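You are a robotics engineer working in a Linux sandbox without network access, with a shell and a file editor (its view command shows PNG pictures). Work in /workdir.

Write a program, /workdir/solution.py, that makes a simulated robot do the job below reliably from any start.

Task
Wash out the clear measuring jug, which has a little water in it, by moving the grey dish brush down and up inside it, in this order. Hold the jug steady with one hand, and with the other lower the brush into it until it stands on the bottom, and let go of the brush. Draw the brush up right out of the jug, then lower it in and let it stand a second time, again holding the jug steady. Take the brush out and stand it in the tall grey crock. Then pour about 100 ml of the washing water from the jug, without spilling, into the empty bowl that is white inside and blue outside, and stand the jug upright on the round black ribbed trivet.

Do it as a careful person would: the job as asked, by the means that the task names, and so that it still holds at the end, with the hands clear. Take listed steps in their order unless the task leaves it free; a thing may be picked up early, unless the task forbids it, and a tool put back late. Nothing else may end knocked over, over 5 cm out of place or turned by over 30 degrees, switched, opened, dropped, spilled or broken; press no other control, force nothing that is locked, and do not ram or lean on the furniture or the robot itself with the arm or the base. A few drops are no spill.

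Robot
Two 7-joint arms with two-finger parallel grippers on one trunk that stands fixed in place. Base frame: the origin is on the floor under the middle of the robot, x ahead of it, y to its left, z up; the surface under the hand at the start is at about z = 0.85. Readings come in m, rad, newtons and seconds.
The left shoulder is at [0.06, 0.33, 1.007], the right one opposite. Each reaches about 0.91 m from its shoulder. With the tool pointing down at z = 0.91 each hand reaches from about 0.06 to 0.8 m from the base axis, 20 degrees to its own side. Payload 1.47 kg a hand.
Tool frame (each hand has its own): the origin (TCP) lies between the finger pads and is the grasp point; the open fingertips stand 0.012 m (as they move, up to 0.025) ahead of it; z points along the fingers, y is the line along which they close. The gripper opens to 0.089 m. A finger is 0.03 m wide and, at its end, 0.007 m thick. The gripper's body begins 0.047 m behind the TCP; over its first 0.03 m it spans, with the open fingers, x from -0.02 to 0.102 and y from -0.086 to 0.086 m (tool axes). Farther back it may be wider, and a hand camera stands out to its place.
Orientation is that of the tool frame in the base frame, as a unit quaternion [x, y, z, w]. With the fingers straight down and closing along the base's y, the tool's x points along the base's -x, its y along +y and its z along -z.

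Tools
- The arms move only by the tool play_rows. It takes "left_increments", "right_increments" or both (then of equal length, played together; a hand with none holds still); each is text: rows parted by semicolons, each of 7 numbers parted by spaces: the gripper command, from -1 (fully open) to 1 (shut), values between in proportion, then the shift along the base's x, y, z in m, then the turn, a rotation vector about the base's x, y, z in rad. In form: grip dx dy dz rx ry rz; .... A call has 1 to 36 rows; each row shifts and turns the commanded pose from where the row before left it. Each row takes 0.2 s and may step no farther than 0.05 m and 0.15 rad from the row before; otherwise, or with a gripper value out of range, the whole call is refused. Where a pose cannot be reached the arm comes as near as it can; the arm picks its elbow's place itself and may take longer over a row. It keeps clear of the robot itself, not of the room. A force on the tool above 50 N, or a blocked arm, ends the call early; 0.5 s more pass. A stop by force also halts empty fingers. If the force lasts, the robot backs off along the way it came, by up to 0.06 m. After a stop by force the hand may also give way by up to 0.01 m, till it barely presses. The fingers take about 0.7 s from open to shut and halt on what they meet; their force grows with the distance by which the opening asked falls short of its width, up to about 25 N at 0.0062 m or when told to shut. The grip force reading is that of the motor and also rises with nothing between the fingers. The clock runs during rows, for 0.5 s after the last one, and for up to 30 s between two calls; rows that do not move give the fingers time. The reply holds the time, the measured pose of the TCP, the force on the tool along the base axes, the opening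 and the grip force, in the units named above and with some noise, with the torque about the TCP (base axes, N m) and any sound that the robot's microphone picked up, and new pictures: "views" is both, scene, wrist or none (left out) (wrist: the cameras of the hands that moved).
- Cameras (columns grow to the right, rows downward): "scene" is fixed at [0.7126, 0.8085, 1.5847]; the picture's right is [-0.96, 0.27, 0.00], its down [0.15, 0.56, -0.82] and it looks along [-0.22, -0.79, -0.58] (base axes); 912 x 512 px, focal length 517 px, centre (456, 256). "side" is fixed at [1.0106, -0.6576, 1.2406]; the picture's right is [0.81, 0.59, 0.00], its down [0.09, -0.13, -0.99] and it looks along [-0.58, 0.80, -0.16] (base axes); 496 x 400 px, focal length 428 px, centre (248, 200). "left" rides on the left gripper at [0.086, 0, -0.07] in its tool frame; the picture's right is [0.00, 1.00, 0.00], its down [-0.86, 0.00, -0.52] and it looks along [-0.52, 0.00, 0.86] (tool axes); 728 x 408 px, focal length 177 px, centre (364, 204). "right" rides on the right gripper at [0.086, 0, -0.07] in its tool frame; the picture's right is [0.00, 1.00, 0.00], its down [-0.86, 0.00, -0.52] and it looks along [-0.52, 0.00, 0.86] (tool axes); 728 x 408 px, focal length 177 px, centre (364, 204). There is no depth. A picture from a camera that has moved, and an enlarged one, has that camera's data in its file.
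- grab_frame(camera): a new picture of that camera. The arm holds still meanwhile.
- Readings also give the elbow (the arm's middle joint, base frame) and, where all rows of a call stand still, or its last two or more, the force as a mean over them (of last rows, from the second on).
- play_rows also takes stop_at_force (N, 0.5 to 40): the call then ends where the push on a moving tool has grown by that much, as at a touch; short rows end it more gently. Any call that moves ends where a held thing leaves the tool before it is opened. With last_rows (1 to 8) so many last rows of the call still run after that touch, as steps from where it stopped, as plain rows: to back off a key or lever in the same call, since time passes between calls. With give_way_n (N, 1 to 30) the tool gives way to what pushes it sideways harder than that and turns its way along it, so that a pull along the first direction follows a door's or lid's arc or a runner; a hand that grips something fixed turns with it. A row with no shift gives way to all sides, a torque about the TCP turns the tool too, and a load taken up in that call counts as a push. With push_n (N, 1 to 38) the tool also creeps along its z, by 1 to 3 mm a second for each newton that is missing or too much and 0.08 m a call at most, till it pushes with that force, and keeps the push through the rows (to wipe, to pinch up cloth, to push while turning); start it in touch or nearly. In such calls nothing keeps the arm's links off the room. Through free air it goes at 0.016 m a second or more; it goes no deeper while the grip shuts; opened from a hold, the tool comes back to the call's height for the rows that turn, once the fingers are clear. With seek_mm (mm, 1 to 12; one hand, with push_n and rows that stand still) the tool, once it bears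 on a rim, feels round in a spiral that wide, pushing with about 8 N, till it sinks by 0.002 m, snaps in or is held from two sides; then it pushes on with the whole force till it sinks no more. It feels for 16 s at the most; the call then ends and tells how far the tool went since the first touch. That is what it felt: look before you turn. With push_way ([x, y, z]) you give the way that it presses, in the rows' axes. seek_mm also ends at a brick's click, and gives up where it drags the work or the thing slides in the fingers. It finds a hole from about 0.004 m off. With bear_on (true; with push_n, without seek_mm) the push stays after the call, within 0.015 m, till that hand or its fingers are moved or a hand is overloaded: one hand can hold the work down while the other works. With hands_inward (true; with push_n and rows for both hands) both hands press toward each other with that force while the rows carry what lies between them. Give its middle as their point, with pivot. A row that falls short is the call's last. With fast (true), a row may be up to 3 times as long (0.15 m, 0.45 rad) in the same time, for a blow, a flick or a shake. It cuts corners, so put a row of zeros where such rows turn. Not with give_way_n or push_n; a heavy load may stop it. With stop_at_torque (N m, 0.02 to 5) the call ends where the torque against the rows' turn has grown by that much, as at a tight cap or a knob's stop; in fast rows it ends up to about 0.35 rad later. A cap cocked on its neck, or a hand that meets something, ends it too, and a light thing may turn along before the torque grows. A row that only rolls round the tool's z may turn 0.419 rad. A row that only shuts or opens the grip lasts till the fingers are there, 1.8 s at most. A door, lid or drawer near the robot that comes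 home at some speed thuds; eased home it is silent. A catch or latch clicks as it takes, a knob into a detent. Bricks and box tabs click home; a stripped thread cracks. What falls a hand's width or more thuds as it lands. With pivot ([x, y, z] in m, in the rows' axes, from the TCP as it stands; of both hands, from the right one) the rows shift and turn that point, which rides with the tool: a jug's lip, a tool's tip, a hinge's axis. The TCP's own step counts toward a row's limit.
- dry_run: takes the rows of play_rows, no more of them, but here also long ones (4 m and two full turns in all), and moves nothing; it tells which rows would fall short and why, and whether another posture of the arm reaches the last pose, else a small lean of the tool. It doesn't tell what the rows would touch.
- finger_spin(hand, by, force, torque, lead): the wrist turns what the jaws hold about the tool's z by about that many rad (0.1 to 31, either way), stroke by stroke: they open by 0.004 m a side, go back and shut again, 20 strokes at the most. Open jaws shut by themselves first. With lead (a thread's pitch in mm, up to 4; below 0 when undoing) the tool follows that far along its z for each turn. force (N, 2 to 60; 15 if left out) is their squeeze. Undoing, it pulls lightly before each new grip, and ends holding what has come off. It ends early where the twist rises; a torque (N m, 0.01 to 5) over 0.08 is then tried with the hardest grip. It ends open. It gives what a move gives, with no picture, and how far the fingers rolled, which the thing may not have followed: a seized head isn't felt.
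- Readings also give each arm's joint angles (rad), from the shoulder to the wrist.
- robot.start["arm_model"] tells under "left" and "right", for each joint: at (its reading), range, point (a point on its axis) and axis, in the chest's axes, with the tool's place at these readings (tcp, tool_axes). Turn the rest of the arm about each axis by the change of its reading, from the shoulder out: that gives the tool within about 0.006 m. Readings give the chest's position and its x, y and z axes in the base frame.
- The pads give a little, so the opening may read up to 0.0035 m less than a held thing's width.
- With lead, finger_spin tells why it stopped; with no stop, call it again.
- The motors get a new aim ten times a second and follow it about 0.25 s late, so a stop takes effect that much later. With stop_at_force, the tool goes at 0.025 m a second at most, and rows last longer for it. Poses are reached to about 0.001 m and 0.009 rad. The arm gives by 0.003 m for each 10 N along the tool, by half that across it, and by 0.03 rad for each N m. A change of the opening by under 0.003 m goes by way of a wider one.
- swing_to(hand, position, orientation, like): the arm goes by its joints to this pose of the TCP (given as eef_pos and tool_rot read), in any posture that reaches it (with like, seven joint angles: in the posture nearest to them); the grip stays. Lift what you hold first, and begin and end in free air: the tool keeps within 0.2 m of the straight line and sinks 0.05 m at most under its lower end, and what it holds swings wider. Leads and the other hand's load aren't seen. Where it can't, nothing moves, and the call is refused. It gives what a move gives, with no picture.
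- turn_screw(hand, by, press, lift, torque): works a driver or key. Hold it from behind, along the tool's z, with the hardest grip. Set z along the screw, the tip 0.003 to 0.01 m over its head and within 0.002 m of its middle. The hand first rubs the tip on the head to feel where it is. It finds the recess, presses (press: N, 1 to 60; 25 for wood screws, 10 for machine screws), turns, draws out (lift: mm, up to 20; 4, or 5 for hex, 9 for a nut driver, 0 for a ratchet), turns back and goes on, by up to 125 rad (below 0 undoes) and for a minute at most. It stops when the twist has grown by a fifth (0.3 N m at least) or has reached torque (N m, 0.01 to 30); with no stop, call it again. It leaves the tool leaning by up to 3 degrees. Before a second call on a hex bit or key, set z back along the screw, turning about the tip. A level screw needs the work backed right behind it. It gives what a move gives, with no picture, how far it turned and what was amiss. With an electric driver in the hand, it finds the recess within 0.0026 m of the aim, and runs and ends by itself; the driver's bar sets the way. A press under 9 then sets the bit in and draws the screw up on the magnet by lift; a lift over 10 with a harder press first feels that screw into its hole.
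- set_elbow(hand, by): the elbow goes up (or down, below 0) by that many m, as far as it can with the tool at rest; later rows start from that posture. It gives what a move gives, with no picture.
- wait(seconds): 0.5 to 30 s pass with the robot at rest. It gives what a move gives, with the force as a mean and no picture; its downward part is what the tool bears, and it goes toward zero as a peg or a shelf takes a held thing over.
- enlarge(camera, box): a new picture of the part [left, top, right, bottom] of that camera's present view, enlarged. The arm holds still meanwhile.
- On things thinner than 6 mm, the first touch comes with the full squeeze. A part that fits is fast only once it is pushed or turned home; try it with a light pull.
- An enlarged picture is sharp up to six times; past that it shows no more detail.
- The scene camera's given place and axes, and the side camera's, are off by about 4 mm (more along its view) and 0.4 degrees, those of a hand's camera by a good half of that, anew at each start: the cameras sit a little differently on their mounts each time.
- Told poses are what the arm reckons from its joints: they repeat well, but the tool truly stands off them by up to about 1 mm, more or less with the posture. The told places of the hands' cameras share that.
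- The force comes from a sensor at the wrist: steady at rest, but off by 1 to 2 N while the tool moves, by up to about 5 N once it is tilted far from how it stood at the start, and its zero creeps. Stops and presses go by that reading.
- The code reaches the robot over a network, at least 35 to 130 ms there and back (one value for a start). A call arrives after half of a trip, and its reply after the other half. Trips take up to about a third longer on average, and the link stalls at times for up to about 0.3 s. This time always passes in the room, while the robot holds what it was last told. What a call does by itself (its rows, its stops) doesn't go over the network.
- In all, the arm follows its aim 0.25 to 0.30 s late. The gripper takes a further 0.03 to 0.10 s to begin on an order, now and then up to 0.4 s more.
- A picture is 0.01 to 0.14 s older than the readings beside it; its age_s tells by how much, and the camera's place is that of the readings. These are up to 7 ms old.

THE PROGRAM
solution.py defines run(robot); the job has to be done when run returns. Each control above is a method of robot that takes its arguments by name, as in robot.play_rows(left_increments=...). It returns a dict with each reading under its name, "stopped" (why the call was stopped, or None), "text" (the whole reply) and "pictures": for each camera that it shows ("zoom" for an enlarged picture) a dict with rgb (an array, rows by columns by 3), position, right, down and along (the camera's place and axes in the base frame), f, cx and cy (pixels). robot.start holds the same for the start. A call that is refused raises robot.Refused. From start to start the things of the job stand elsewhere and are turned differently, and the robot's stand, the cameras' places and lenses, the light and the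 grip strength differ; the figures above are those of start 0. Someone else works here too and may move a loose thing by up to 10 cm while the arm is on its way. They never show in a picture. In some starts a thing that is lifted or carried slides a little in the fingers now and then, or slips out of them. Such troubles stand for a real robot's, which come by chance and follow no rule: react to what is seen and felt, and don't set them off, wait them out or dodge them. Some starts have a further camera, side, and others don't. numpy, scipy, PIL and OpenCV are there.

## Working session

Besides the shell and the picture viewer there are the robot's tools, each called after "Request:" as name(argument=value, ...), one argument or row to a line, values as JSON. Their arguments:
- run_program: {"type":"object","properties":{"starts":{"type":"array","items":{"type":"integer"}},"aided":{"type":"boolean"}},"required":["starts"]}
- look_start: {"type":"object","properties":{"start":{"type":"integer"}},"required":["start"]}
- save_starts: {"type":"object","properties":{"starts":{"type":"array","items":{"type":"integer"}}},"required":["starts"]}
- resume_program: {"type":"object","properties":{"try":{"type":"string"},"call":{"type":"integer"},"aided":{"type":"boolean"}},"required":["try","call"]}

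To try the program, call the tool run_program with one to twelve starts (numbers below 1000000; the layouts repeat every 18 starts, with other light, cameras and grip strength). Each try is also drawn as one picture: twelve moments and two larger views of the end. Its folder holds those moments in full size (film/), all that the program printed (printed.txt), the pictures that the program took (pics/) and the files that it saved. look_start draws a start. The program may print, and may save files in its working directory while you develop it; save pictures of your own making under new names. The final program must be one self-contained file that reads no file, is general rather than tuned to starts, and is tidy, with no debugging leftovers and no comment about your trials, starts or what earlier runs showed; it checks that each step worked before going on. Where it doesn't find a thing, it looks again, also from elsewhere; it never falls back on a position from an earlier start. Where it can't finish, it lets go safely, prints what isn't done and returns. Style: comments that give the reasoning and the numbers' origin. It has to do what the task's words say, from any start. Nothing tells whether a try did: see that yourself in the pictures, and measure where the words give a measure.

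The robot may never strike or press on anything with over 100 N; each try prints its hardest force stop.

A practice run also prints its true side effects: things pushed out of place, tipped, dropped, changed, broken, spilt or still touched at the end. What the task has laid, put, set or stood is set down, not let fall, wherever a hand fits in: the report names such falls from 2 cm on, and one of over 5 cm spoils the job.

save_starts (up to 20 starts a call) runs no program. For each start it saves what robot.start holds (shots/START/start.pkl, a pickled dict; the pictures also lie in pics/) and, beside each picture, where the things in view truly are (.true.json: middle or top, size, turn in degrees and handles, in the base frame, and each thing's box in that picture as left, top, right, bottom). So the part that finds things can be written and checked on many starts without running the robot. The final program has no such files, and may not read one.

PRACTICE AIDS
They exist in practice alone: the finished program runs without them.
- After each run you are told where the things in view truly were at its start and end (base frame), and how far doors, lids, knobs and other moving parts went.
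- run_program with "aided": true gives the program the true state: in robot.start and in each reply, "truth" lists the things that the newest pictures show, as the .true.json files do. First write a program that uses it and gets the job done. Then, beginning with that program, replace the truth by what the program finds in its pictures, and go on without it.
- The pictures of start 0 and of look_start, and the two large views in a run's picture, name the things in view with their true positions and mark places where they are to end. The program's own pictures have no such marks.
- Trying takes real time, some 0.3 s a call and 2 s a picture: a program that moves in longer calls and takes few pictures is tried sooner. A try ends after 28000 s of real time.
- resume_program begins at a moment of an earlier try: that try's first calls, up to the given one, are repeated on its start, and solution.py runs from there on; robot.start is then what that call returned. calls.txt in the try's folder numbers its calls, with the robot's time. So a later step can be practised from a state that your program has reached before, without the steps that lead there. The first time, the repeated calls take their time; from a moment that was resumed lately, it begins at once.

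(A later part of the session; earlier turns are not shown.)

View /workdir/view/scenes0.png

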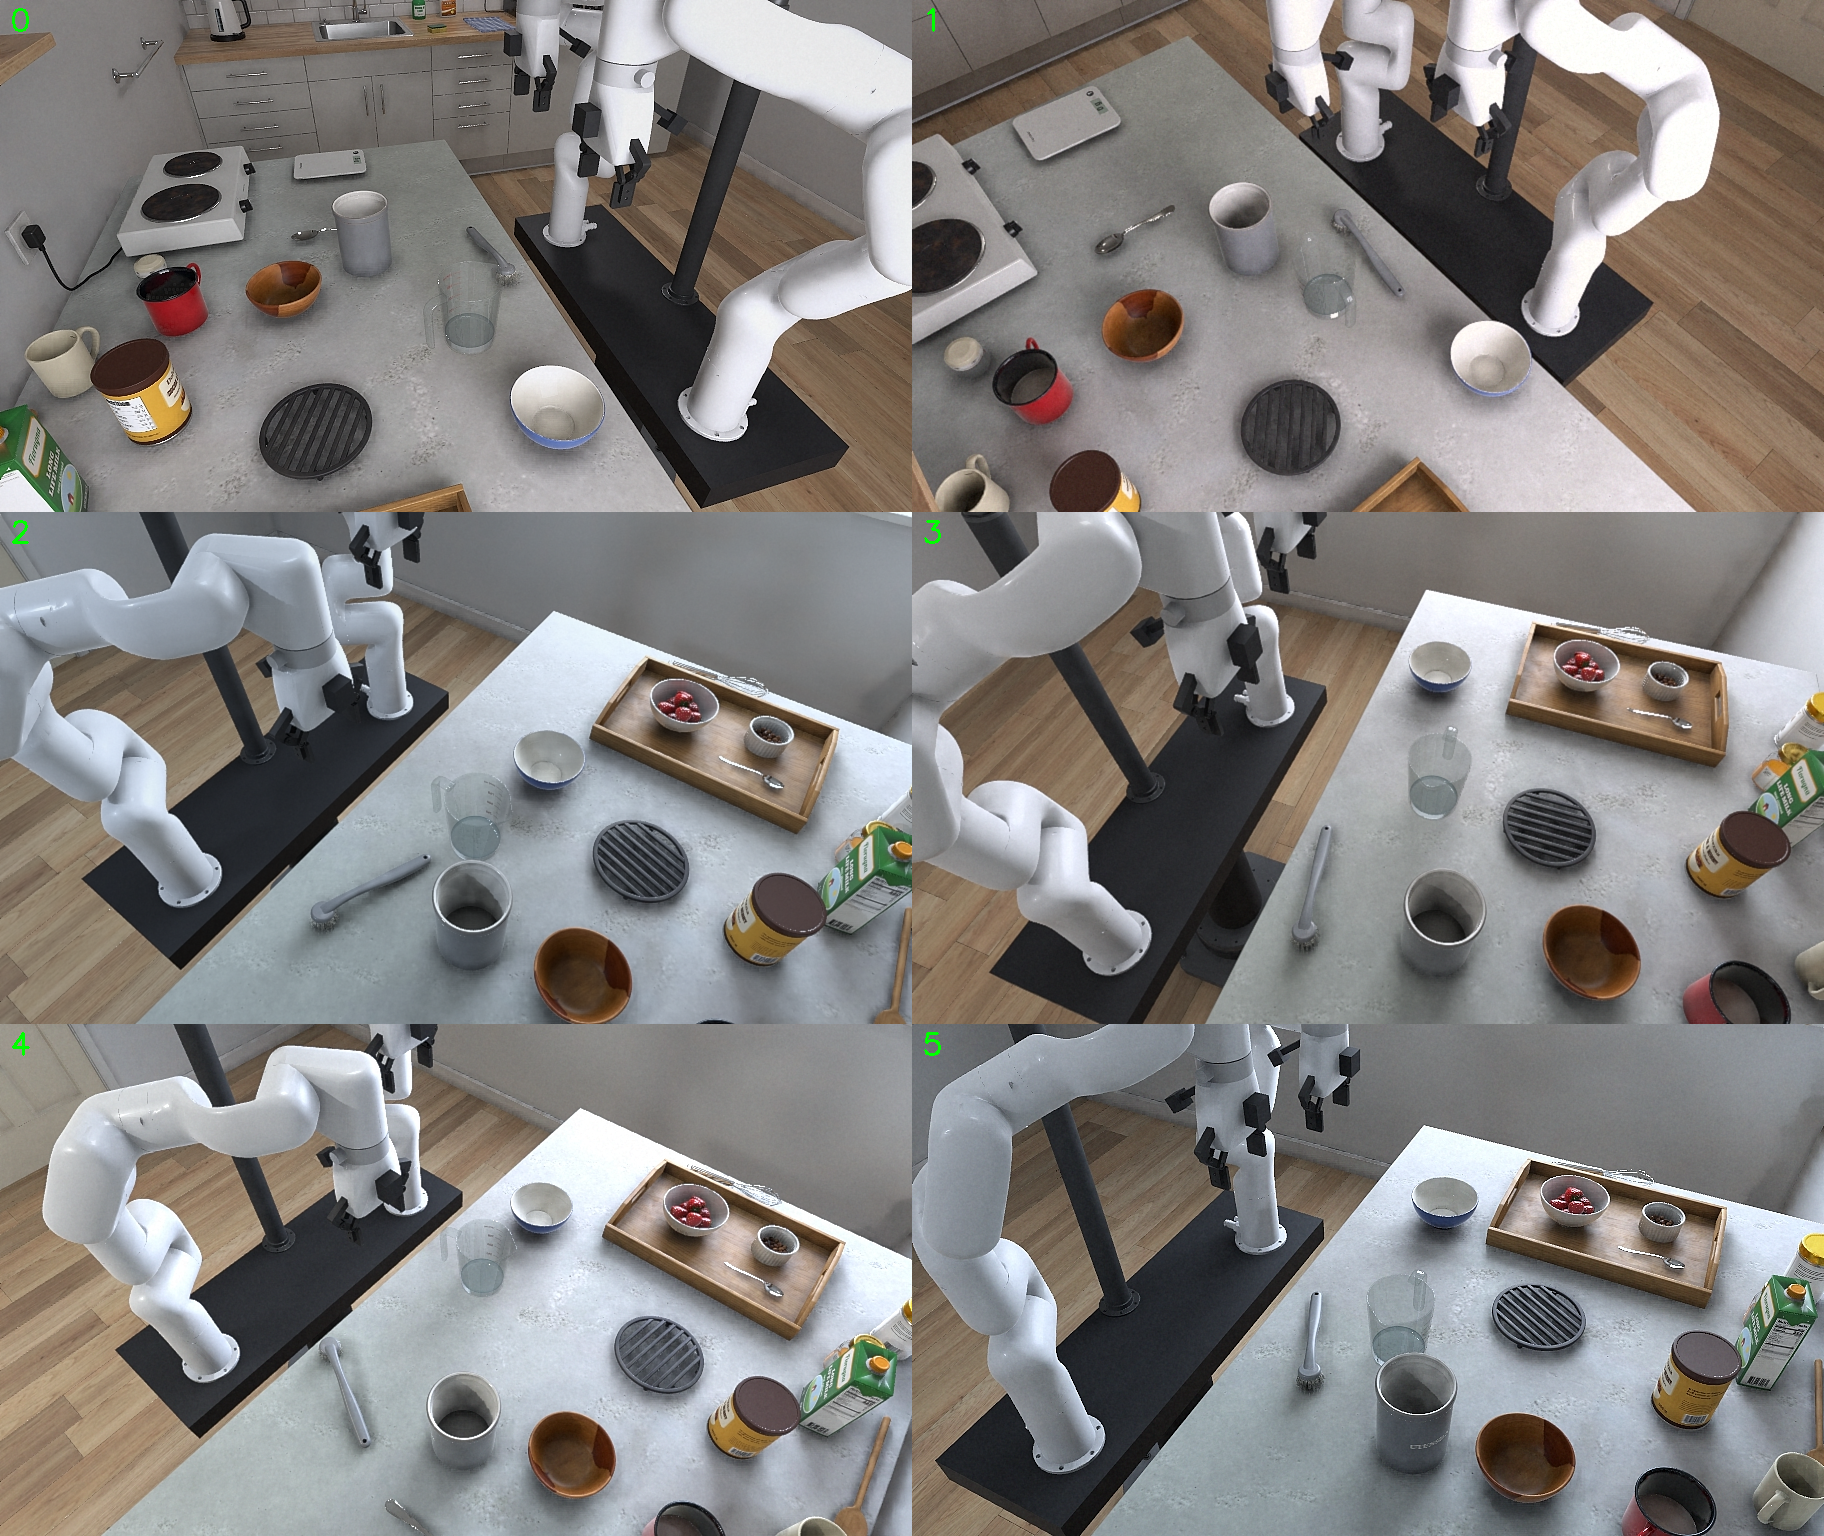

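View /workdir/view/scenes1.png

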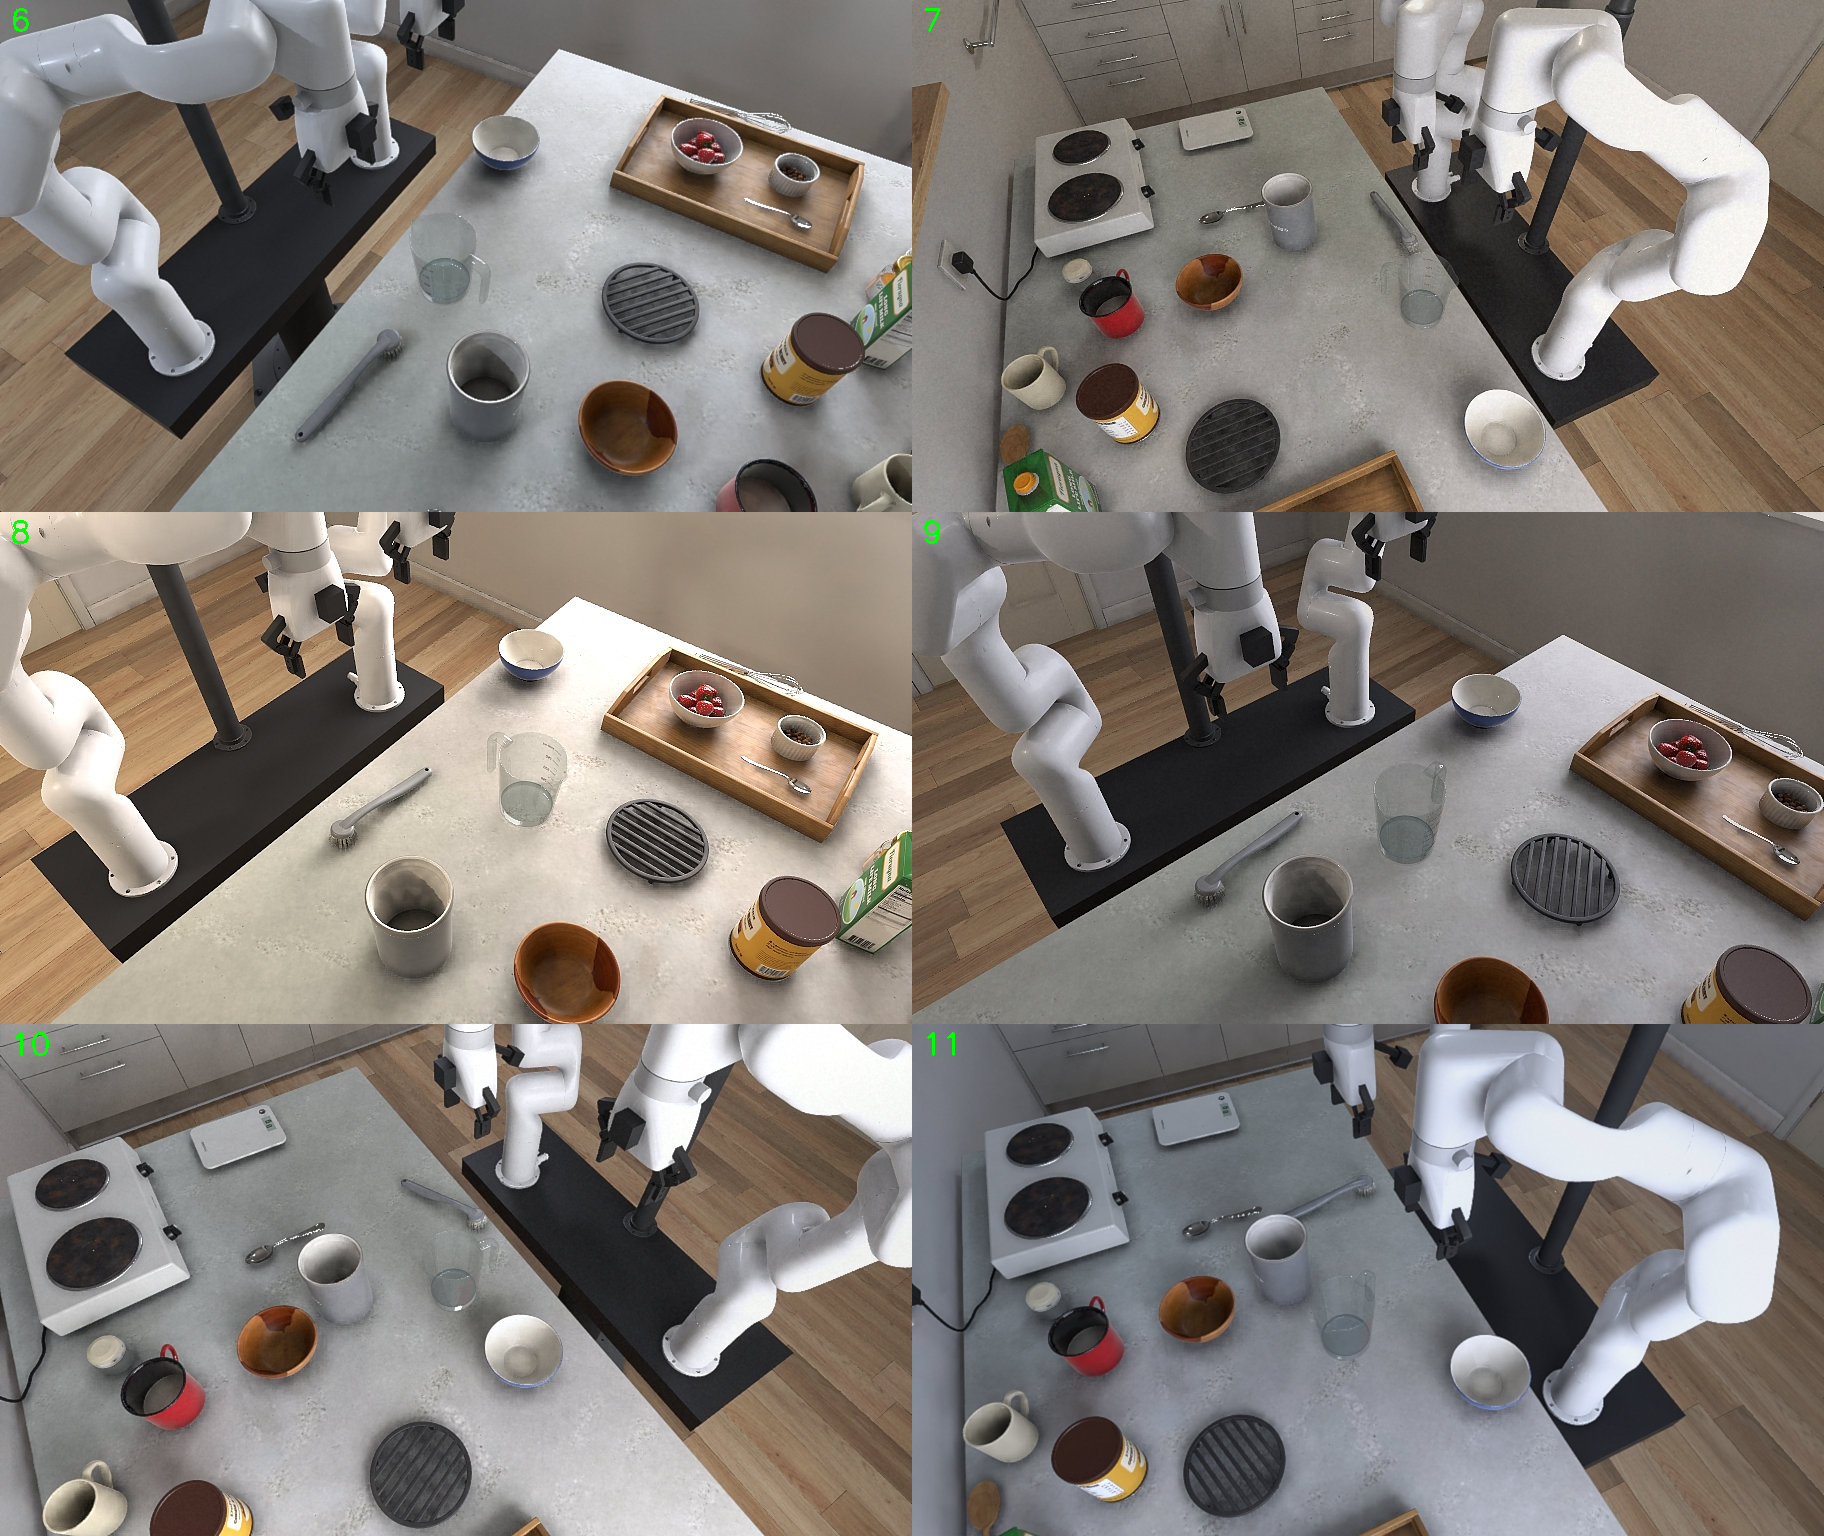

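View /workdir/view/scenes2.png

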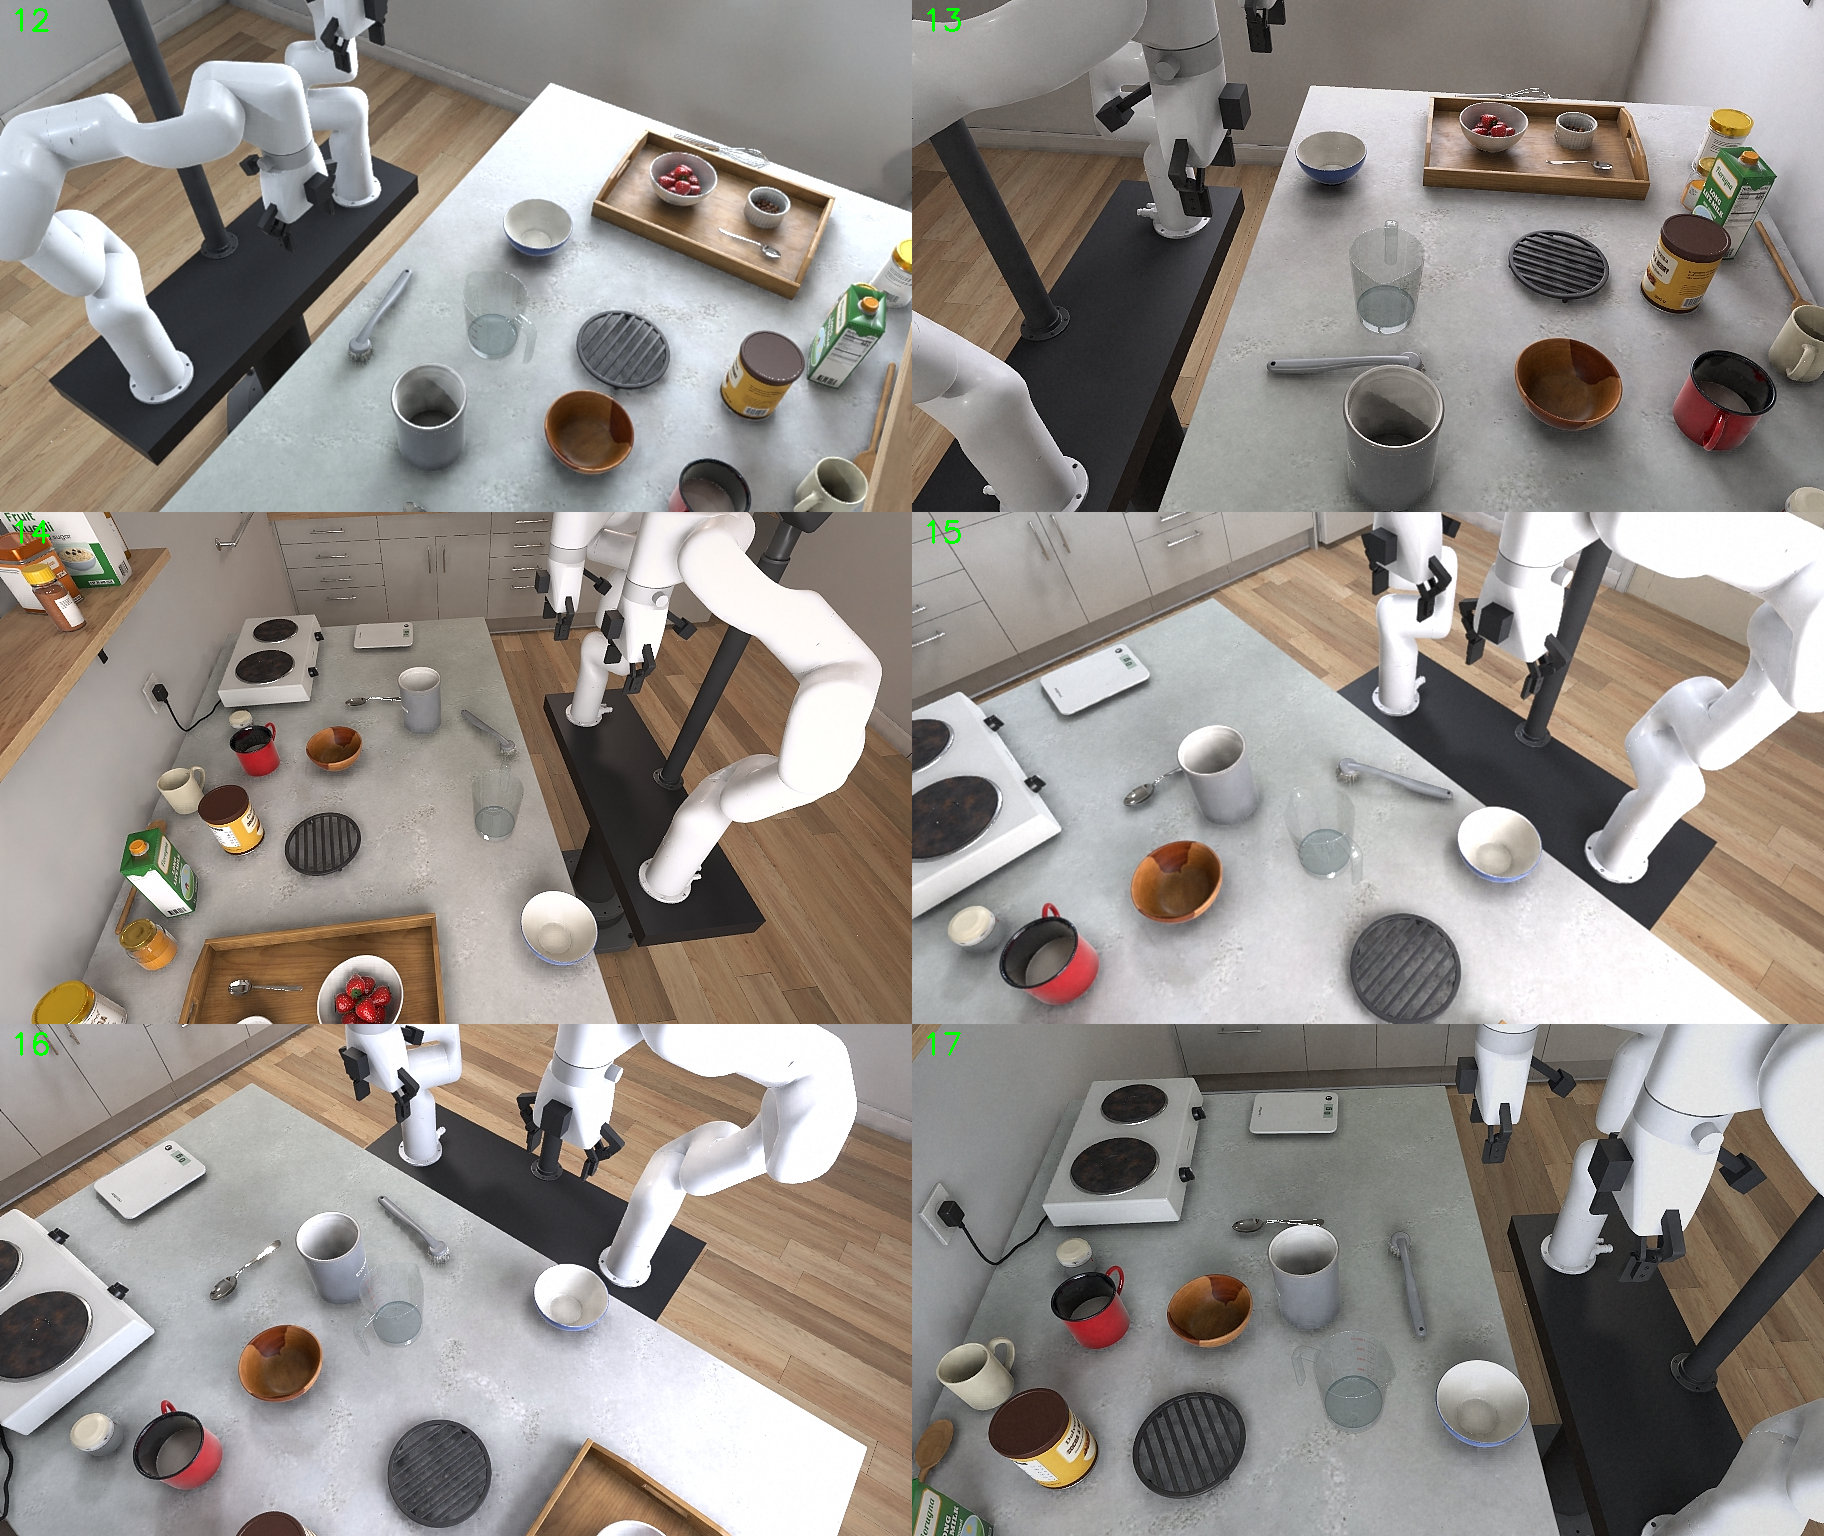

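```bash
cd /workdir && cat > solution.py <<'EOF'
import numpy as np, pickle
def proj(p, X):
    d = np.asarray(X) - p['position']
    z = d @ p['along']
    return np.array([p['cx'] + p['f'] * (d @ p['right']) / z, p['cy'] + p['f'] * (d @ p['down']) / z]), z
def run(robot):
    st = robot.start
    print(st['truth'])
    T = st['truth']
    T = T if isinstance(T, list) else T['things']
    for t in T:
        c = t.get('centre', t.get('top'))
        for cam in ('scene', 'side'):
            p = st['pictures'][cam]
            uv, z = proj(p, c)
            r = (0.14 if 'brush' in t['name'] else 0.125) * p['f'] / z
            try:
                out = robot.enlarge(camera=cam, box=[int(uv[0]-r), int(uv[1]-r), int(uv[0]+r), int(uv[1]+r)])
                zp = out['pictures']['zoom']
                print(t['name'], cam, uv, r, {k: (v if k != 'rgb' else v.shape) for k, v in zp.items()}, list(out.keys()))
            except robot.Refused as e:
                print('refused', e)
    print(out['text'])
    r = robot.dry_run(left_increments='-1 0.3 0 -0.2 0 0 0; -1 0.5 0 0 0 0 0')
    print({k: v for k, v in r.items() if k not in ('pictures','truth')})
    r = robot.wait(seconds=1)
    print({k: v for k, v in r.items() if k not in ('pictures','truth')})
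    r = robot.play_rows(left_increments='-1 0.03 0 0 0 0 0; -1 0.03 0 0 0 0 0')
    print({k: v for k, v in r.items() if k not in ('pictures',)})
EOF
```

```text
(no output)
```

Request:
run_program(
  starts=[8],
  aided=true,
)

```text
start 8: the program ran to its end; ended at 4 s after 13 calls; force stops 0; side effects: none; picture: runs/002_start8/film.png
truly, at the start (base frame, m): measuring jug middle [0.578, 0.199, 0.922], turned 173.0 degrees; dish brush middle [0.384, 0.025, 0.87], turned -94.0 degrees; utensil crock middle [0.611, -0.139, 0.93], turned -109.0 degrees; cereal bowl middle [0.367, 0.532, 0.884], turned 52.0 degrees; trivet top [0.82, 0.28, 0.868], turned -1.0 degrees
truly, at the end (base frame, m): measuring jug middle [0.578, 0.199, 0.922], turned 173.0 degrees; dish brush middle [0.384, 0.025, 0.87], turned -94.0 degrees; utensil crock middle [0.611, -0.139, 0.93], turned -109.0 degrees; cereal bowl middle [0.367, 0.532, 0.884], turned 52.0 degrees; trivet top [0.82, 0.28, 0.868], turned -1.0 degrees
 0.0], [0.0, 1.0, 0.0], [0.0, 0.0, 1.0]]}
{'stopped': None, 'text': "clock: 3.8\nleft_eef_pos: [0.3642, 0.2477, 1.2322]\nleft_tool_rot: [0.0, 1.0, 0.0, -0.001]\nleft_wrist_force: [-0.2, 0.3, 0.4]\nleft_wrist_torque: [-0.03, -0.03, 0.0]\nleft_finger_gap: 0.0888\nleft_finger_force: 0.0\nleft_joint angles: [1.173, -0.499, -0.545, 1.627, -0.269, 1.941, -2.557]\nleft_elbow: [0.0461, 0.4341, 1.2861]\nright_eef_pos: [0.3203, 0.0027, 1.2009]\nright_tool_rot: [0.0, 1.0, 0.0, 0.0]\nright_wrist_force: [0.4, -0.2, 0.1]\nright_wrist_torque: [0.03, 0.07, 0.0]\nright_finger_gap: 0.0888\nright_finger_force: 0.1\nright_joint angles: [0.822, -0.089, 0.077, 1.459, 0.007, 1.772, -2.241]\nright_elbow: [0.075, -0.3081, 1.3029]\nleft joints allow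 a turn about the tool's z of: [1.396, -6.109]\nchest position: [-0.0, -0.0, 1.007]\nchest axes: [[1.0, 0.0, 0.0001], [0.0, 1.0, -0.0001], [-0.0001, 0.0001, 1.0]]", 'clock': 3.8, 'left_eef_pos': [0.3642, 0.2477, 1.2322], 'left_tool_rot': [0.0, 1.0, 0.0, -0.001], 'left_wrist_force': [-0.2, 0.3, 0.4], 'left_wrist_torque': [-0.03, -0.03, 0.0], 'left_finger_gap': 0.0888, 'left_finger_force': 0.0, 'left_joint angles': [1.173, -0.499, -0.545, 1.627, -0.269, 1.941, -2.557], 'left_elbow': [0.0461, 0.4341, 1.2861], 'right_eef_pos': [0.3203, 0.0027, 1.2009], 'right_tool_rot': [0.0, 1.0, 0.0, 0.0], 'right_wrist_force': [0.4, -0.2, 0.1], 'right_wrist_torque': [0.03, 0.07, 0.0], 'right_finger_gap': 0.0888, 'right_finger_force': 0.1, 'right_joint angles': [0.822, -0.089, 0.077, 1.459, 0.007, 1.772, -2.241], 'right_elbow': [0.075, -0.3081, 1.3029], "left joints allow a turn about the tool's z of": [1.396, -6.109], 'chest position': [-0.0, -0.0, 1.007], 'chest axes': [[1.0, 0.0, 0.0001], [0.0, 1.0, -0.0001], [-0.0001, 0.0001, 1.0]], 'truth': [{'name': 'measuring jug', 'centre': [0.578, 0.199, 0.922], 'size': [0.173, 0.12, 0.145], 'yaw': 173.0, 'tilt': 0, 'foot_top_z': [0.85, 0.995], 'handles': [[0.498, 0.208, 0.93]]}, {'name': 'dish brush', 'centre': [0.384, 0.025, 0.87], 'size': [0.25, 0.05, 0.039], 'yaw': -94.0, 'tilt': 0, 'foot_top_z': [0.85, 0.889], 'handles': [[0.388, 0.09, 0.863]]}, {'name': 'utensil crock', 'centre': [0.611, -0.139, 0.93], 'size': [0.125, 0.122, 0.16], 'yaw': -109.0, 'tilt': 0, 'foot_top_z': [0.85, 1.01]}, {'name': 'cereal bowl', 'centre': [0.367, 0.532, 0.884], 'size': [0.15, 0.148, 0.068], 'yaw': 52.0, 'tilt': 0, 'foot_top_z': [0.85, 0.918]}, {'name': 'trivet', 'top': [0.82, 0.28, 0.868], 'size': [0.122, 0.122], 'yaw': -1.0}]}
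```

```bash
cd /workdir && ls runs/002_start8 runs/002_start8/pics runs/002_start8/film; cat runs/002_start8/calls.txt; cut -c1-700 runs/002_start8/printed.txt | sed -n 2,16p; python3 -c "
import cv2,glob,numpy as np
fs=sorted(glob.glob('runs/002_start8/pics/*zoom*.png'))
print(fs)
ims=[cv2.resize(cv2.imread(f),(640,640)) for f in fs]
cv2.imwrite('view/z.png',np.vstack([np.hstack(ims[0:2]),np.hstack(ims[2:4])]))
"
```

```text
runs/002_start8:
calls.txt
film
film.png
pics
printed.txt
solution.py

runs/002_start8/film:
00_0s.png
01_0s.png
02_0s.png
03_0s.png
04_0s.png
05_0s.png
06_4s.png
07_4s.png
08_4s.png
09_4s.png
10_4s.png
11_4s.png

runs/002_start8/pics:
000_left.json
000_left.png
000_right.json
000_right.png
000_scene.json
000_scene.png
000_side.json
000_side.png
001_zoom.json
001_zoom.png
002_zoom.json
002_zoom.png
003_zoom.json
003_zoom.png
004_zoom.json
004_zoom.png
005_zoom.json
005_zoom.png
006_zoom.json
006_zoom.png
007_zoom.json
007_zoom.png
008_zoom.json
008_zoom.png
009_zoom.json
009_zoom.png
010_zoom.json
010_zoom.png
1 0.1 s enlarge
2 0.2 s enlarge
3 0.3 s enlarge
4 0.4 s enlarge
5 0.5 s enlarge
6 0.7 s enlarge
7 0.8 s enlarge
8 0.9 s enlarge
9 1.0 s enlarge
10 1.1 s enlarge
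11 1.2 s dry_run
12 2.8 s wait
13 3.8 s play_rows
measuring jug scene [523.23578373 267.37513948] 68.3283485530904 {'position': array([ 0.9182, -0.4124,  1.7412]), 'right': array([0.7748, 0.6323, 0.    ]), 'down': array([ 0.4759, -0.5832, -0.6583]), 'along': array([-0.4162,  0.51  , -0.7527]), 'f': 2202.1, 'cx': 205.6, 'cy': 214.6, 'age_s': 0.094, 'rgb': (512, 912, 3)} ['stopped', 'text', '3.76 times; it has an f, cx and cy of its own', 'truth', 'pictures']
measuring jug side [232.93162397 236.33133387] 48.911801342583466 {'position': array([-0.1574,  1.3387,  1.2995]), 'right': array([-0.8553, -0.5181,  0.    ]), 'down': array([-0.1057,  0.1746, -0.979 ]), 'along': array([ 0.5072, -0.8373, -0.2041]), 'f': 2242.8, 'cx': 311.3, 'cy': 53.1, 'age_s': 0.079, 'rgb': (400, 496, 3)} ['stopped', 'text', '4.08 times; it has an f, cx and cy of its own', 'truth', 'pictures']
dish brush scene [383.05476183 290.09746867] 74.36337968892232 {'position': array([ 0.9182, -0.4124,  1.7412]), 'right': array([0.7748, 0.6323, 0.    ]), 'down': array([ 0.4759, -0.5832, -0.6583]), 'along': array([-0.4162,  0.51  , -0.7527]), 'f': 2010.0, 'cx': 708.6, 'cy': 140.9, 'age_s': 0.114, 'rgb': (512, 912, 3)} ['stopped', 'text', '3.44 times; it has an f, cx and cy of its own', 'truth', 'pictures']
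dish brush side [329.7619202  250.31283373] 52.61178064554497 {'position': array([-0.1574,  1.3387,  1.2995]), 'right': array([-0.8553, -0.5181,  0.    ]), 'down': array([-0.1057,  0.1746, -0.979 ]), 'along': array([ 0.5072, -0.8373, -0.2041]), 'f': 2093.3, 'cx': -62.5, 'cy': 11.4, 'age_s': 0.1, 'rgb': (400, 496, 3)} ['stopped', 'text', '3.81 times; it has an f, cx and cy of its own', 'truth', 'pictures']
utensil crock scene [412.59443782 408.15433219] 83.28293925253274 {'position': array([ 0.9182, -0.4124,  1.7412]), 'right': array([0.7748, 0.6323, 0.    ]), 'down': array([ 0.4759, -0.5832, -0.6583]), 'along': array([-0.4162,  0.51  , -0.7527]), 'f': 1793.3, 'cx': 590.9, 'cy': -208.5, 'age_s': 0.068, 'rgb': (512, 912, 3)} ['stopped', 'text', '3.07 times; it has an f, cx and cy of its own', 'truth', 'pictures']
utensil crock side [282.98356943 207.26701514] 40.34684299045214 {'position': array([-0.1574,  1.3387,  1.2995]), 'right': array([-0.8553, -0.5181,  0.    ]), 'down': array([-0.1057,  0.1746, -0.979 ]), 'along': array([ 0.5072, -0.8373, -0.2041]), 'f': 2713.6, 'cx': 77.6, 'cy': 167.9, 'age_s': 0.054, 'rgb': (400, 496, 3)} ['stopped', 'text', '4.94 times; it has an f, cx and cy of its own', 'truth', 'pictures']
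cereal bowl scene [529.34575612 148.70524532] 53.90712342166504 {'position': array([ 0.9182, -0.4124,  1.7412]), 'right': array([0.7748, 0.6323, 0.    ]), 'down': array([ 0.4759, -0.5832, -0.6583]), 'along': array([-0.4162,  0.51  , -0.7527]), 'f': 2773.0, 'cx': 109.9, 'cy': 768.0, 'age_s': 0.099, 'rgb': (512, 912, 3)} ['stopped', 'text', '4.74 times; it has an f, cx and cy of its own', 'truth', 'pictures']
cereal bowl side [231.63217061 312.7110191 ] 66.93193295992354 {'position': array([-0.1574,  1.3387,  1.2995]), 'right': array([-0.8553, -0.5181,  0.    ]), 'down': array([-0.1057,  0.1746, -0.979 ]), 'along': array([ 0.5072, -0.8373, -0.2041]), 'f': 1640.3, 'cx': 298.7, 'cy': -134.3, 'age_s': 0.084, 'rgb': (400, 496, 3)} ['stopped', 'text', '2.99 times; it has an f, cx and cy of its own', 'truth', 'pictures']
trivet scene [657.25473253 325.15101294] 69.5479928855911 {'position': array([ 0.9182, -0.4124,  1.7412]), 'right': array([0.7748, 0.6323, 0.    ]), 'down': array([ 0.4759, -0.5832, -0.6583]), 'along': array([-0.4162,  0.51  , -0.7527]), 'f': 2154.6, 'cx': -282.5, 'cy': 3.7, 'age_s': 0.063, 'rgb': (512, 912, 3)} ['stopped', 'text', '3.68 times; it has an f, cx and cy of its own', 'truth', 'pictures']
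trivet side [140.56426087 250.18576959] 46.71805644940976 {'position': array([-0.1574,  1.3387,  1.2995]), 'right': array([-0.8553, -0.5181,  0.    ]), 'down': array([-0.1057,  0.1746, -0.979 ]), 'along': array([ 0.5072, -0.8373, -0.2041]), 'f': 2363.4, 'cx': 712.5, 'cy': -12.9, 'age_s': 0.095, 'rgb': (400, 496, 3)} ['stopped', 'text', '4.30 times; it has an f, cx and cy of its own', 'truth', 'pictures']
4.30 times; it has an f, cx and cy of its own
{'stopped': None, 'text': 'left hand would fall short: row 2 (row 2: joint 7 at its end (1 is at the shoulder); short by 0.383 m and 0.0 rad; no clear posture reaches the last pose from here)', 'left hand would fall short': 'row 2 (row 2: joint 7 at its end (1 is at the shoulder); short by 0.383 m and 0.0 rad; no clear posture reaches the last pose from here)'}
{'stopped': None, 'text': 'clock: 2.8\nleft_eef_pos: [0.304, 0.2477, 1.2323]\nleft_tool_rot: [0.0, 1.0, 0.0, 0.001]\nleft_wrist_force: [-0.2, 0.2, -0.1]\nleft_mean force: [-0.01, 0.05, 0.0]\nleft_wrist_torque: [-0.02, -0.02, 0.01]\nleft_finger_gap: 0.0888\nleft_finger_force: 0.0\nleft_joint angles: [1.14, -0.653, -0.396, 1.747, -0.262, 1.997, -2.431]\nleft_elbow: [0.0199, 0.465, 1.2688]\nright_eef_pos: [0.3204, 0.0026, 1.2009]\nright_tool_rot: [0.0, 1.0, 0.0, 0.0]\nright_wrist_force: [-0.1, 0.2, 0.0]\nright_mean force: [0.03, 0.06, 0.18]\nright_wrist_torque: [-0.02, -0.01, 0.0]\nright_finger_gap: 0.0888\nright_finger_force: 0.1\nright_joint angles: [0.824, -0.089, 0.077, 1.459, 0.007, 1.772,
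{'stopped': None, 'text': "clock: 3.8\nleft_eef_pos: [0.3642, 0.2477, 1.2322]\nleft_tool_rot: [0.0, 1.0, 0.0, -0.001]\nleft_wrist_force: [-0.2, 0.3, 0.4]\nleft_wrist_torque: [-0.03, -0.03, 0.0]\nleft_finger_gap: 0.0888\nleft_finger_force: 0.0\nleft_joint angles: [1.173, -0.499, -0.545, 1.627, -0.269, 1.941, -2.557]\nleft_elbow: [0.0461, 0.4341, 1.2861]\nright_eef_pos: [0.3203, 0.0027, 1.2009]\nright_tool_rot: [0.0, 1.0, 0.0, 0.0]\nright_wrist_force: [0.4, -0.2, 0.1]\nright_wrist_torque: [0.03, 0.07, 0.0]\nright_finger_gap: 0.0888\nright_finger_force: 0.1\nright_joint angles: [0.822, -0.089, 0.077, 1.459, 0.007, 1.772, -2.241]\nright_elbow: [0.075, -0.3081, 1.3029]\nleft joints allow a turn a
['runs/002_start8/pics/001_zoom.png', 'runs/002_start8/pics/002_zoom.png', 'runs/002_start8/pics/003_zoom.png', 'runs/002_start8/pics/004_zoom.png', 'runs/002_start8/pics/005_zoom.png', 'runs/002_start8/pics/006_zoom.png', 'runs/002_start8/pics/007_zoom.png', 'runs/002_start8/pics/008_zoom.png', 'runs/002_start8/pics/009_zoom.png', 'runs/002_start8/pics/010_zoom.png']
```

View /workdir/view/z.png

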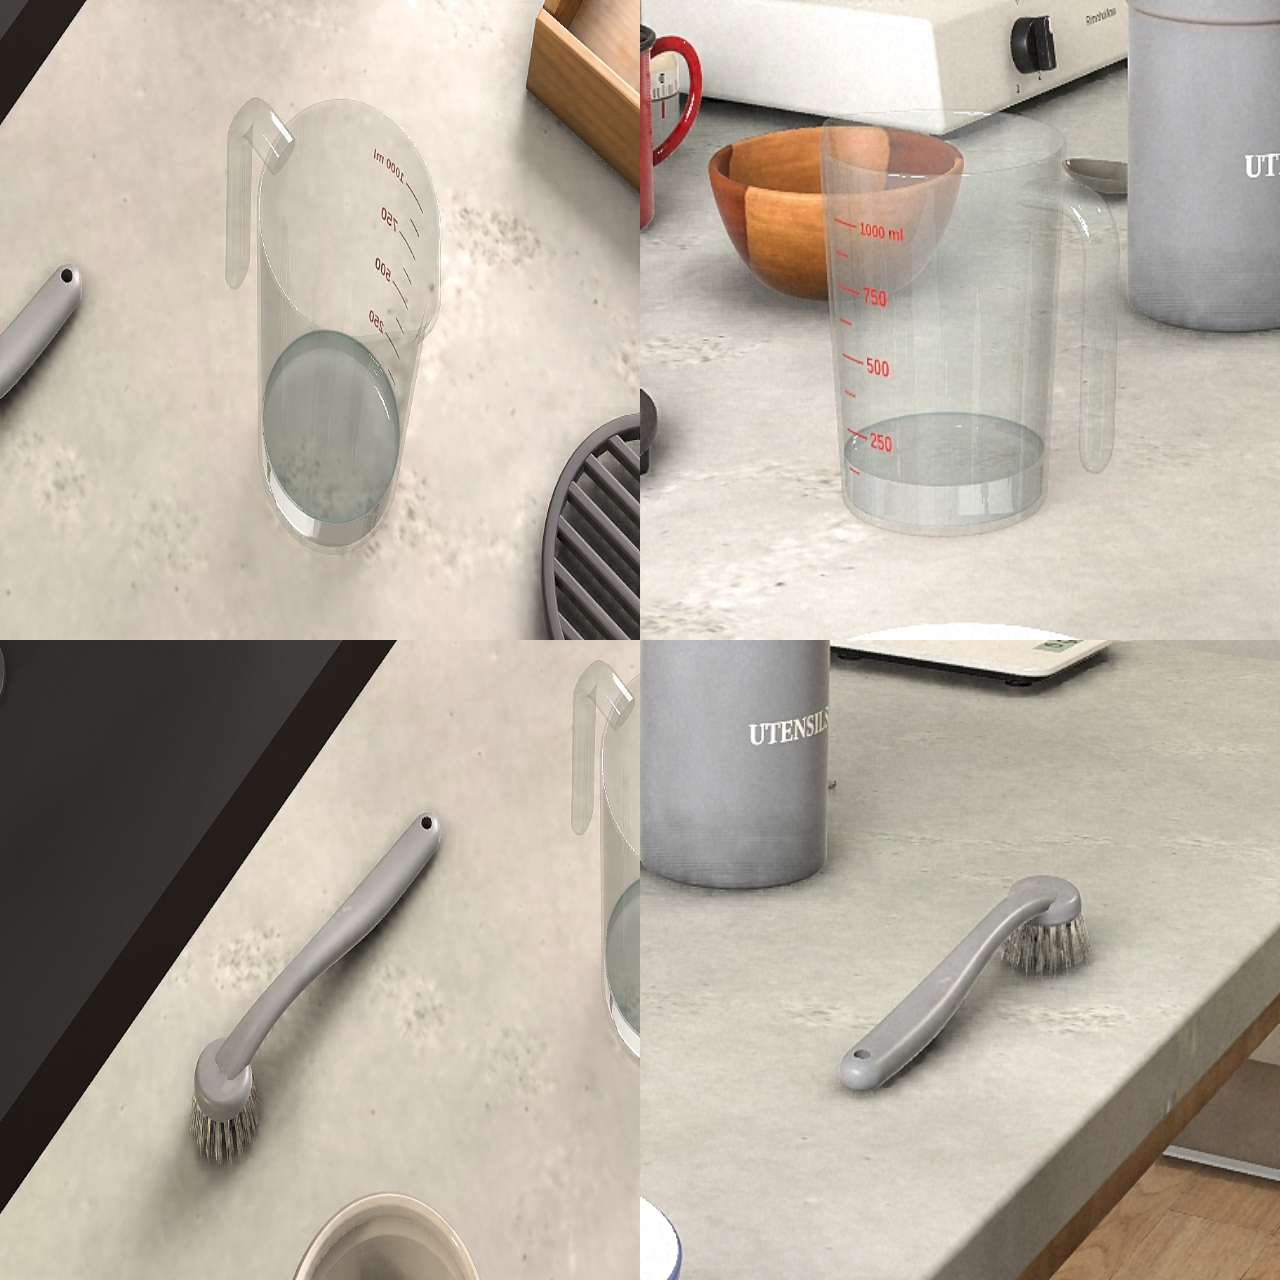

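```bash
cd /workdir
cat > dev/base.py <<'EOF'
import numpy as np, pickle, cv2
from scipy.spatial.transform import Rotation as Rot
Z = np.array([0, 0, 1.0])
def unit(v):
    v = np.asarray(v, float); return v / np.linalg.norm(v, axis=-1, keepdims=True)
def rv(v): return Rot.from_rotvec(v).as_matrix()
def logr(R): return Rot.from_matrix(R).as_rotvec()
def hd(a): return np.array([np.cos(a), np.sin(a), 0.0])
def frame(z, y):
    z = unit(z); y = unit(y - z * (y @ z)); return np.column_stack([np.cross(y, z), y, z])
def proj(p, X):
    d = np.asarray(X) - p['position']
    z = d @ p['along']
    return np.stack([p['cx'] + p['f'] * (d @ p['right']) / z, p['cy'] + p['f'] * (d @ p['down']) / z], -1), z
CAMP = np.array([0.086, 0, -0.07]); CAMR = np.array([[0, 1, 0], [-0.856, 0, -0.517], [-0.517, 0, 0.856]]).T
class Bot:
    def __init__(s, robot):
        s.r = robot; s.s = dict(robot.start); s.log = []
        s.g = {h: (-1 if s.s[h + '_finger_gap'] > 0.08 else 1) for h in ('left', 'right')}
        s.cams = dict(robot.start.get('pictures', {}))
    def upd(s, o):
        s.s.update(o)
        if o.get('stopped'): print('STOPPED', o['stopped'])
        for k in o:
            if 'sound' in k or 'heard' in k: print('SOUND', k, o[k])
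        return o
    def pose(s, h): return np.array(s.s[h + '_eef_pos']), Rot.from_quat(s.s[h + '_tool_rot']).as_matrix()
    def q(s, h): return np.array(s.s[h + '_joint angles'])
    def truth(s, name, fresh=False):
        if fresh: s.s['truth'] = s.r.grab_frame(camera='scene')['truth']
        return [t for t in s.s['truth'] if name in t['name']][0]
    def play(s, h, rows, **kw):
        for i in range(0, len(rows), 36):
            q0 = s.q(h)
            o = s.upd(s.r.play_rows(**{h + '_increments': '; '.join(' '.join('%.5f' % x for x in r) for r in rows[i:i + 36])}, **kw))
            s.log.append((h, q0, np.array(rows[i:i + 36]), s.q(h), o['clock'], o['text']))
            if o['stopped']: break
        return o
    def move(s, h, p, R=None, v=0.04, w=0.12, **kw):
        p0, R0 = s.pose(h)
        R = R0 if R is None else R
        dp, dr = np.asarray(p) - p0, logr(R @ R0.T)
        n = int(max(1, np.ceil(max(np.linalg.norm(dp) / v, np.linalg.norm(dr) / w))))
        o = s.play(h, [[s.g[h], *(dp / n), *(dr / n)]] * n, **kw)
        p1, R1 = s.pose(h)
        e = np.linalg.norm(p1 - p), np.linalg.norm(logr(R @ R1.T))
        if e[0] > 0.004 or e[1] > 0.03: print('SHORT', h, np.round(e, 3), s.q(h), [l for l in o['text'].split('\n') if not l.startswith(('left_', 'right_', 'chest', 'clock'))])
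        return o
    def grip(s, h, g, n=3, **kw):
        s.g[h] = g
        return s.play(h, [[g, 0, 0, 0, 0, 0, 0]] * n, **kw)
    def cam(s, c):
        if c in ('left', 'right'):
            p, R = s.pose(c); A = R @ CAMR
            return dict(position=p + R @ CAMP, right=A[:, 0], down=A[:, 1], along=A[:, 2], f=177.1, cx=364, cy=204)
        if c not in s.cams: s.cams[c] = s.r.grab_frame(camera=c)['pictures'][c]
        return s.cams[c]
    def zoom(s, c, X, rad):
        p = s.cam(c); uv, z = proj(p, X); r = rad * p['f'] / z
        try:
            o = s.r.enlarge(camera=c, box=[int(uv[0] - r), int(uv[1] - r), int(uv[0] + r), int(uv[1] + r)])
        except s.r.Refused as e:
            print('refused', e); return None
        if 'truth' in o: s.s['truth'] = o['truth'] + s.s['truth']
        return o['pictures']['zoom']
def campose(cp, target, right):
    a = unit(np.asarray(target) - cp); r = unit(right - a * (a @ right)); d = np.cross(a, r)
    R = np.column_stack([r, d, a]) @ CAMR.T
    u, _, vt = np.linalg.svd(R); R = u @ vt
    return cp - R @ CAMP, R
EOF
cat > dev/e1.py <<'EOF'
def run(robot):
    b = Bot(robot); Y = np.array([0, 1.0, 0])
    T = {n: b.truth(n) for n in ('jug', 'brush', 'crock', 'bowl', 'trivet')}
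    C = {n: np.array(t.get('centre', t.get('top'))) for n, t in T.items()}
    out = {}
    def view(tag, h, n, off, rad, right=Y, aim=None):
        p, R = campose(C[n] + off, C[n] if aim is None else C[n] + aim, right)
        b.move(h, p, R)
        out[tag] = b.zoom(h, C[n], rad)
        print(tag, b.s['clock'], b.q(h))
    for h in ('left', 'right'):
        for c in ('scene', 'side'):
            out[h + c] = b.zoom(c, b.pose(h)[0] + Z * 0.08, 0.13); out[h + c + 'pose'] = b.pose(h)
    home = {h: b.pose(h) for h in ('left', 'right')}
    b.move('left', [0.3, 0.45, 1.25])
    view('brush_top', 'right', 'brush', [0, 0, 0.3], 0.09)
    view('brush_45', 'right', 'brush', [-0.2, 0, 0.2], 0.09, aim=[-0.08, 0, 0])
    view('brush_side', 'right', 'brush', [-0.2, 0, 0.085], 0.09, aim=[-0.15, 0, 0])
    b.move('right', *home['right'])
    view('crock_top', 'right', 'crock', [0, 0, 0.3], 0.09, aim=[0.1, 0, 0])
    view('crock_45', 'right', 'crock', [-0.25, 0, 0.2], 0.12, aim=[-0.1, 0, 0])
    b.move('right', [0.3, -0.3, 1.25], home['right'][1])
    view('bowl_top', 'left', 'bowl', [0, 0, 0.3], 0.1, aim=[0.1, 0, 0])
    view('jug_top', 'left', 'jug', [0, 0, 0.32], 0.12, aim=[0.1, 0, 0])
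    view('trivet_top', 'left', 'trivet', [-0.2, 0, 0.35], 0.1)
    view('jug_45', 'left', 'jug', [-0.25, 0, 0.2], 0.12, aim=[-0.1, 0, 0])
    b.move('left', [0.3, 0.45, 1.25], home['left'][1])
    X = np.array([-1.0, 0, 0])
    view('jug_s1', 'right', 'jug', [0, -0.22, 0.3], 0.12, right=X)
    view('jug_s2', 'right', 'jug', [0, -0.22, 0.15], 0.12, right=X, aim=[0, -0.1, 0])
    b.move('right', b.pose('right')[0] + Z * 0.2)
    b.move('right', [0.3, -0.3, 1.25], home['right'][1])
    rng = np.random.default_rng(0)
    for h, sg in (('left', 1), ('right', -1)):
        for i in range(25):
            p = np.array([rng.uniform(0.35, 0.65), sg * rng.uniform(0.05, 0.45), rng.uniform(1.15, 1.3)])
            R = rv(Z * rng.uniform(-1, 1)) @ rv(Y * -rng.uniform(0, 1.3)) @ home[h][1] @ rv(Z * rng.uniform(-0.6, 0.6))
            b.move(h, p, R)
            if i % 5 == 0: b.grip(h, -1, 10)
        b.move(h, [0.3, sg * 0.4, 1.25], home[h][1])
    pickle.dump((T, out, b.log, robot.start['arm_model']), open('e1.pkl', 'wb'))
EOF
cat dev/base.py dev/e1.py > solution.py
```

```text
(no output)
```

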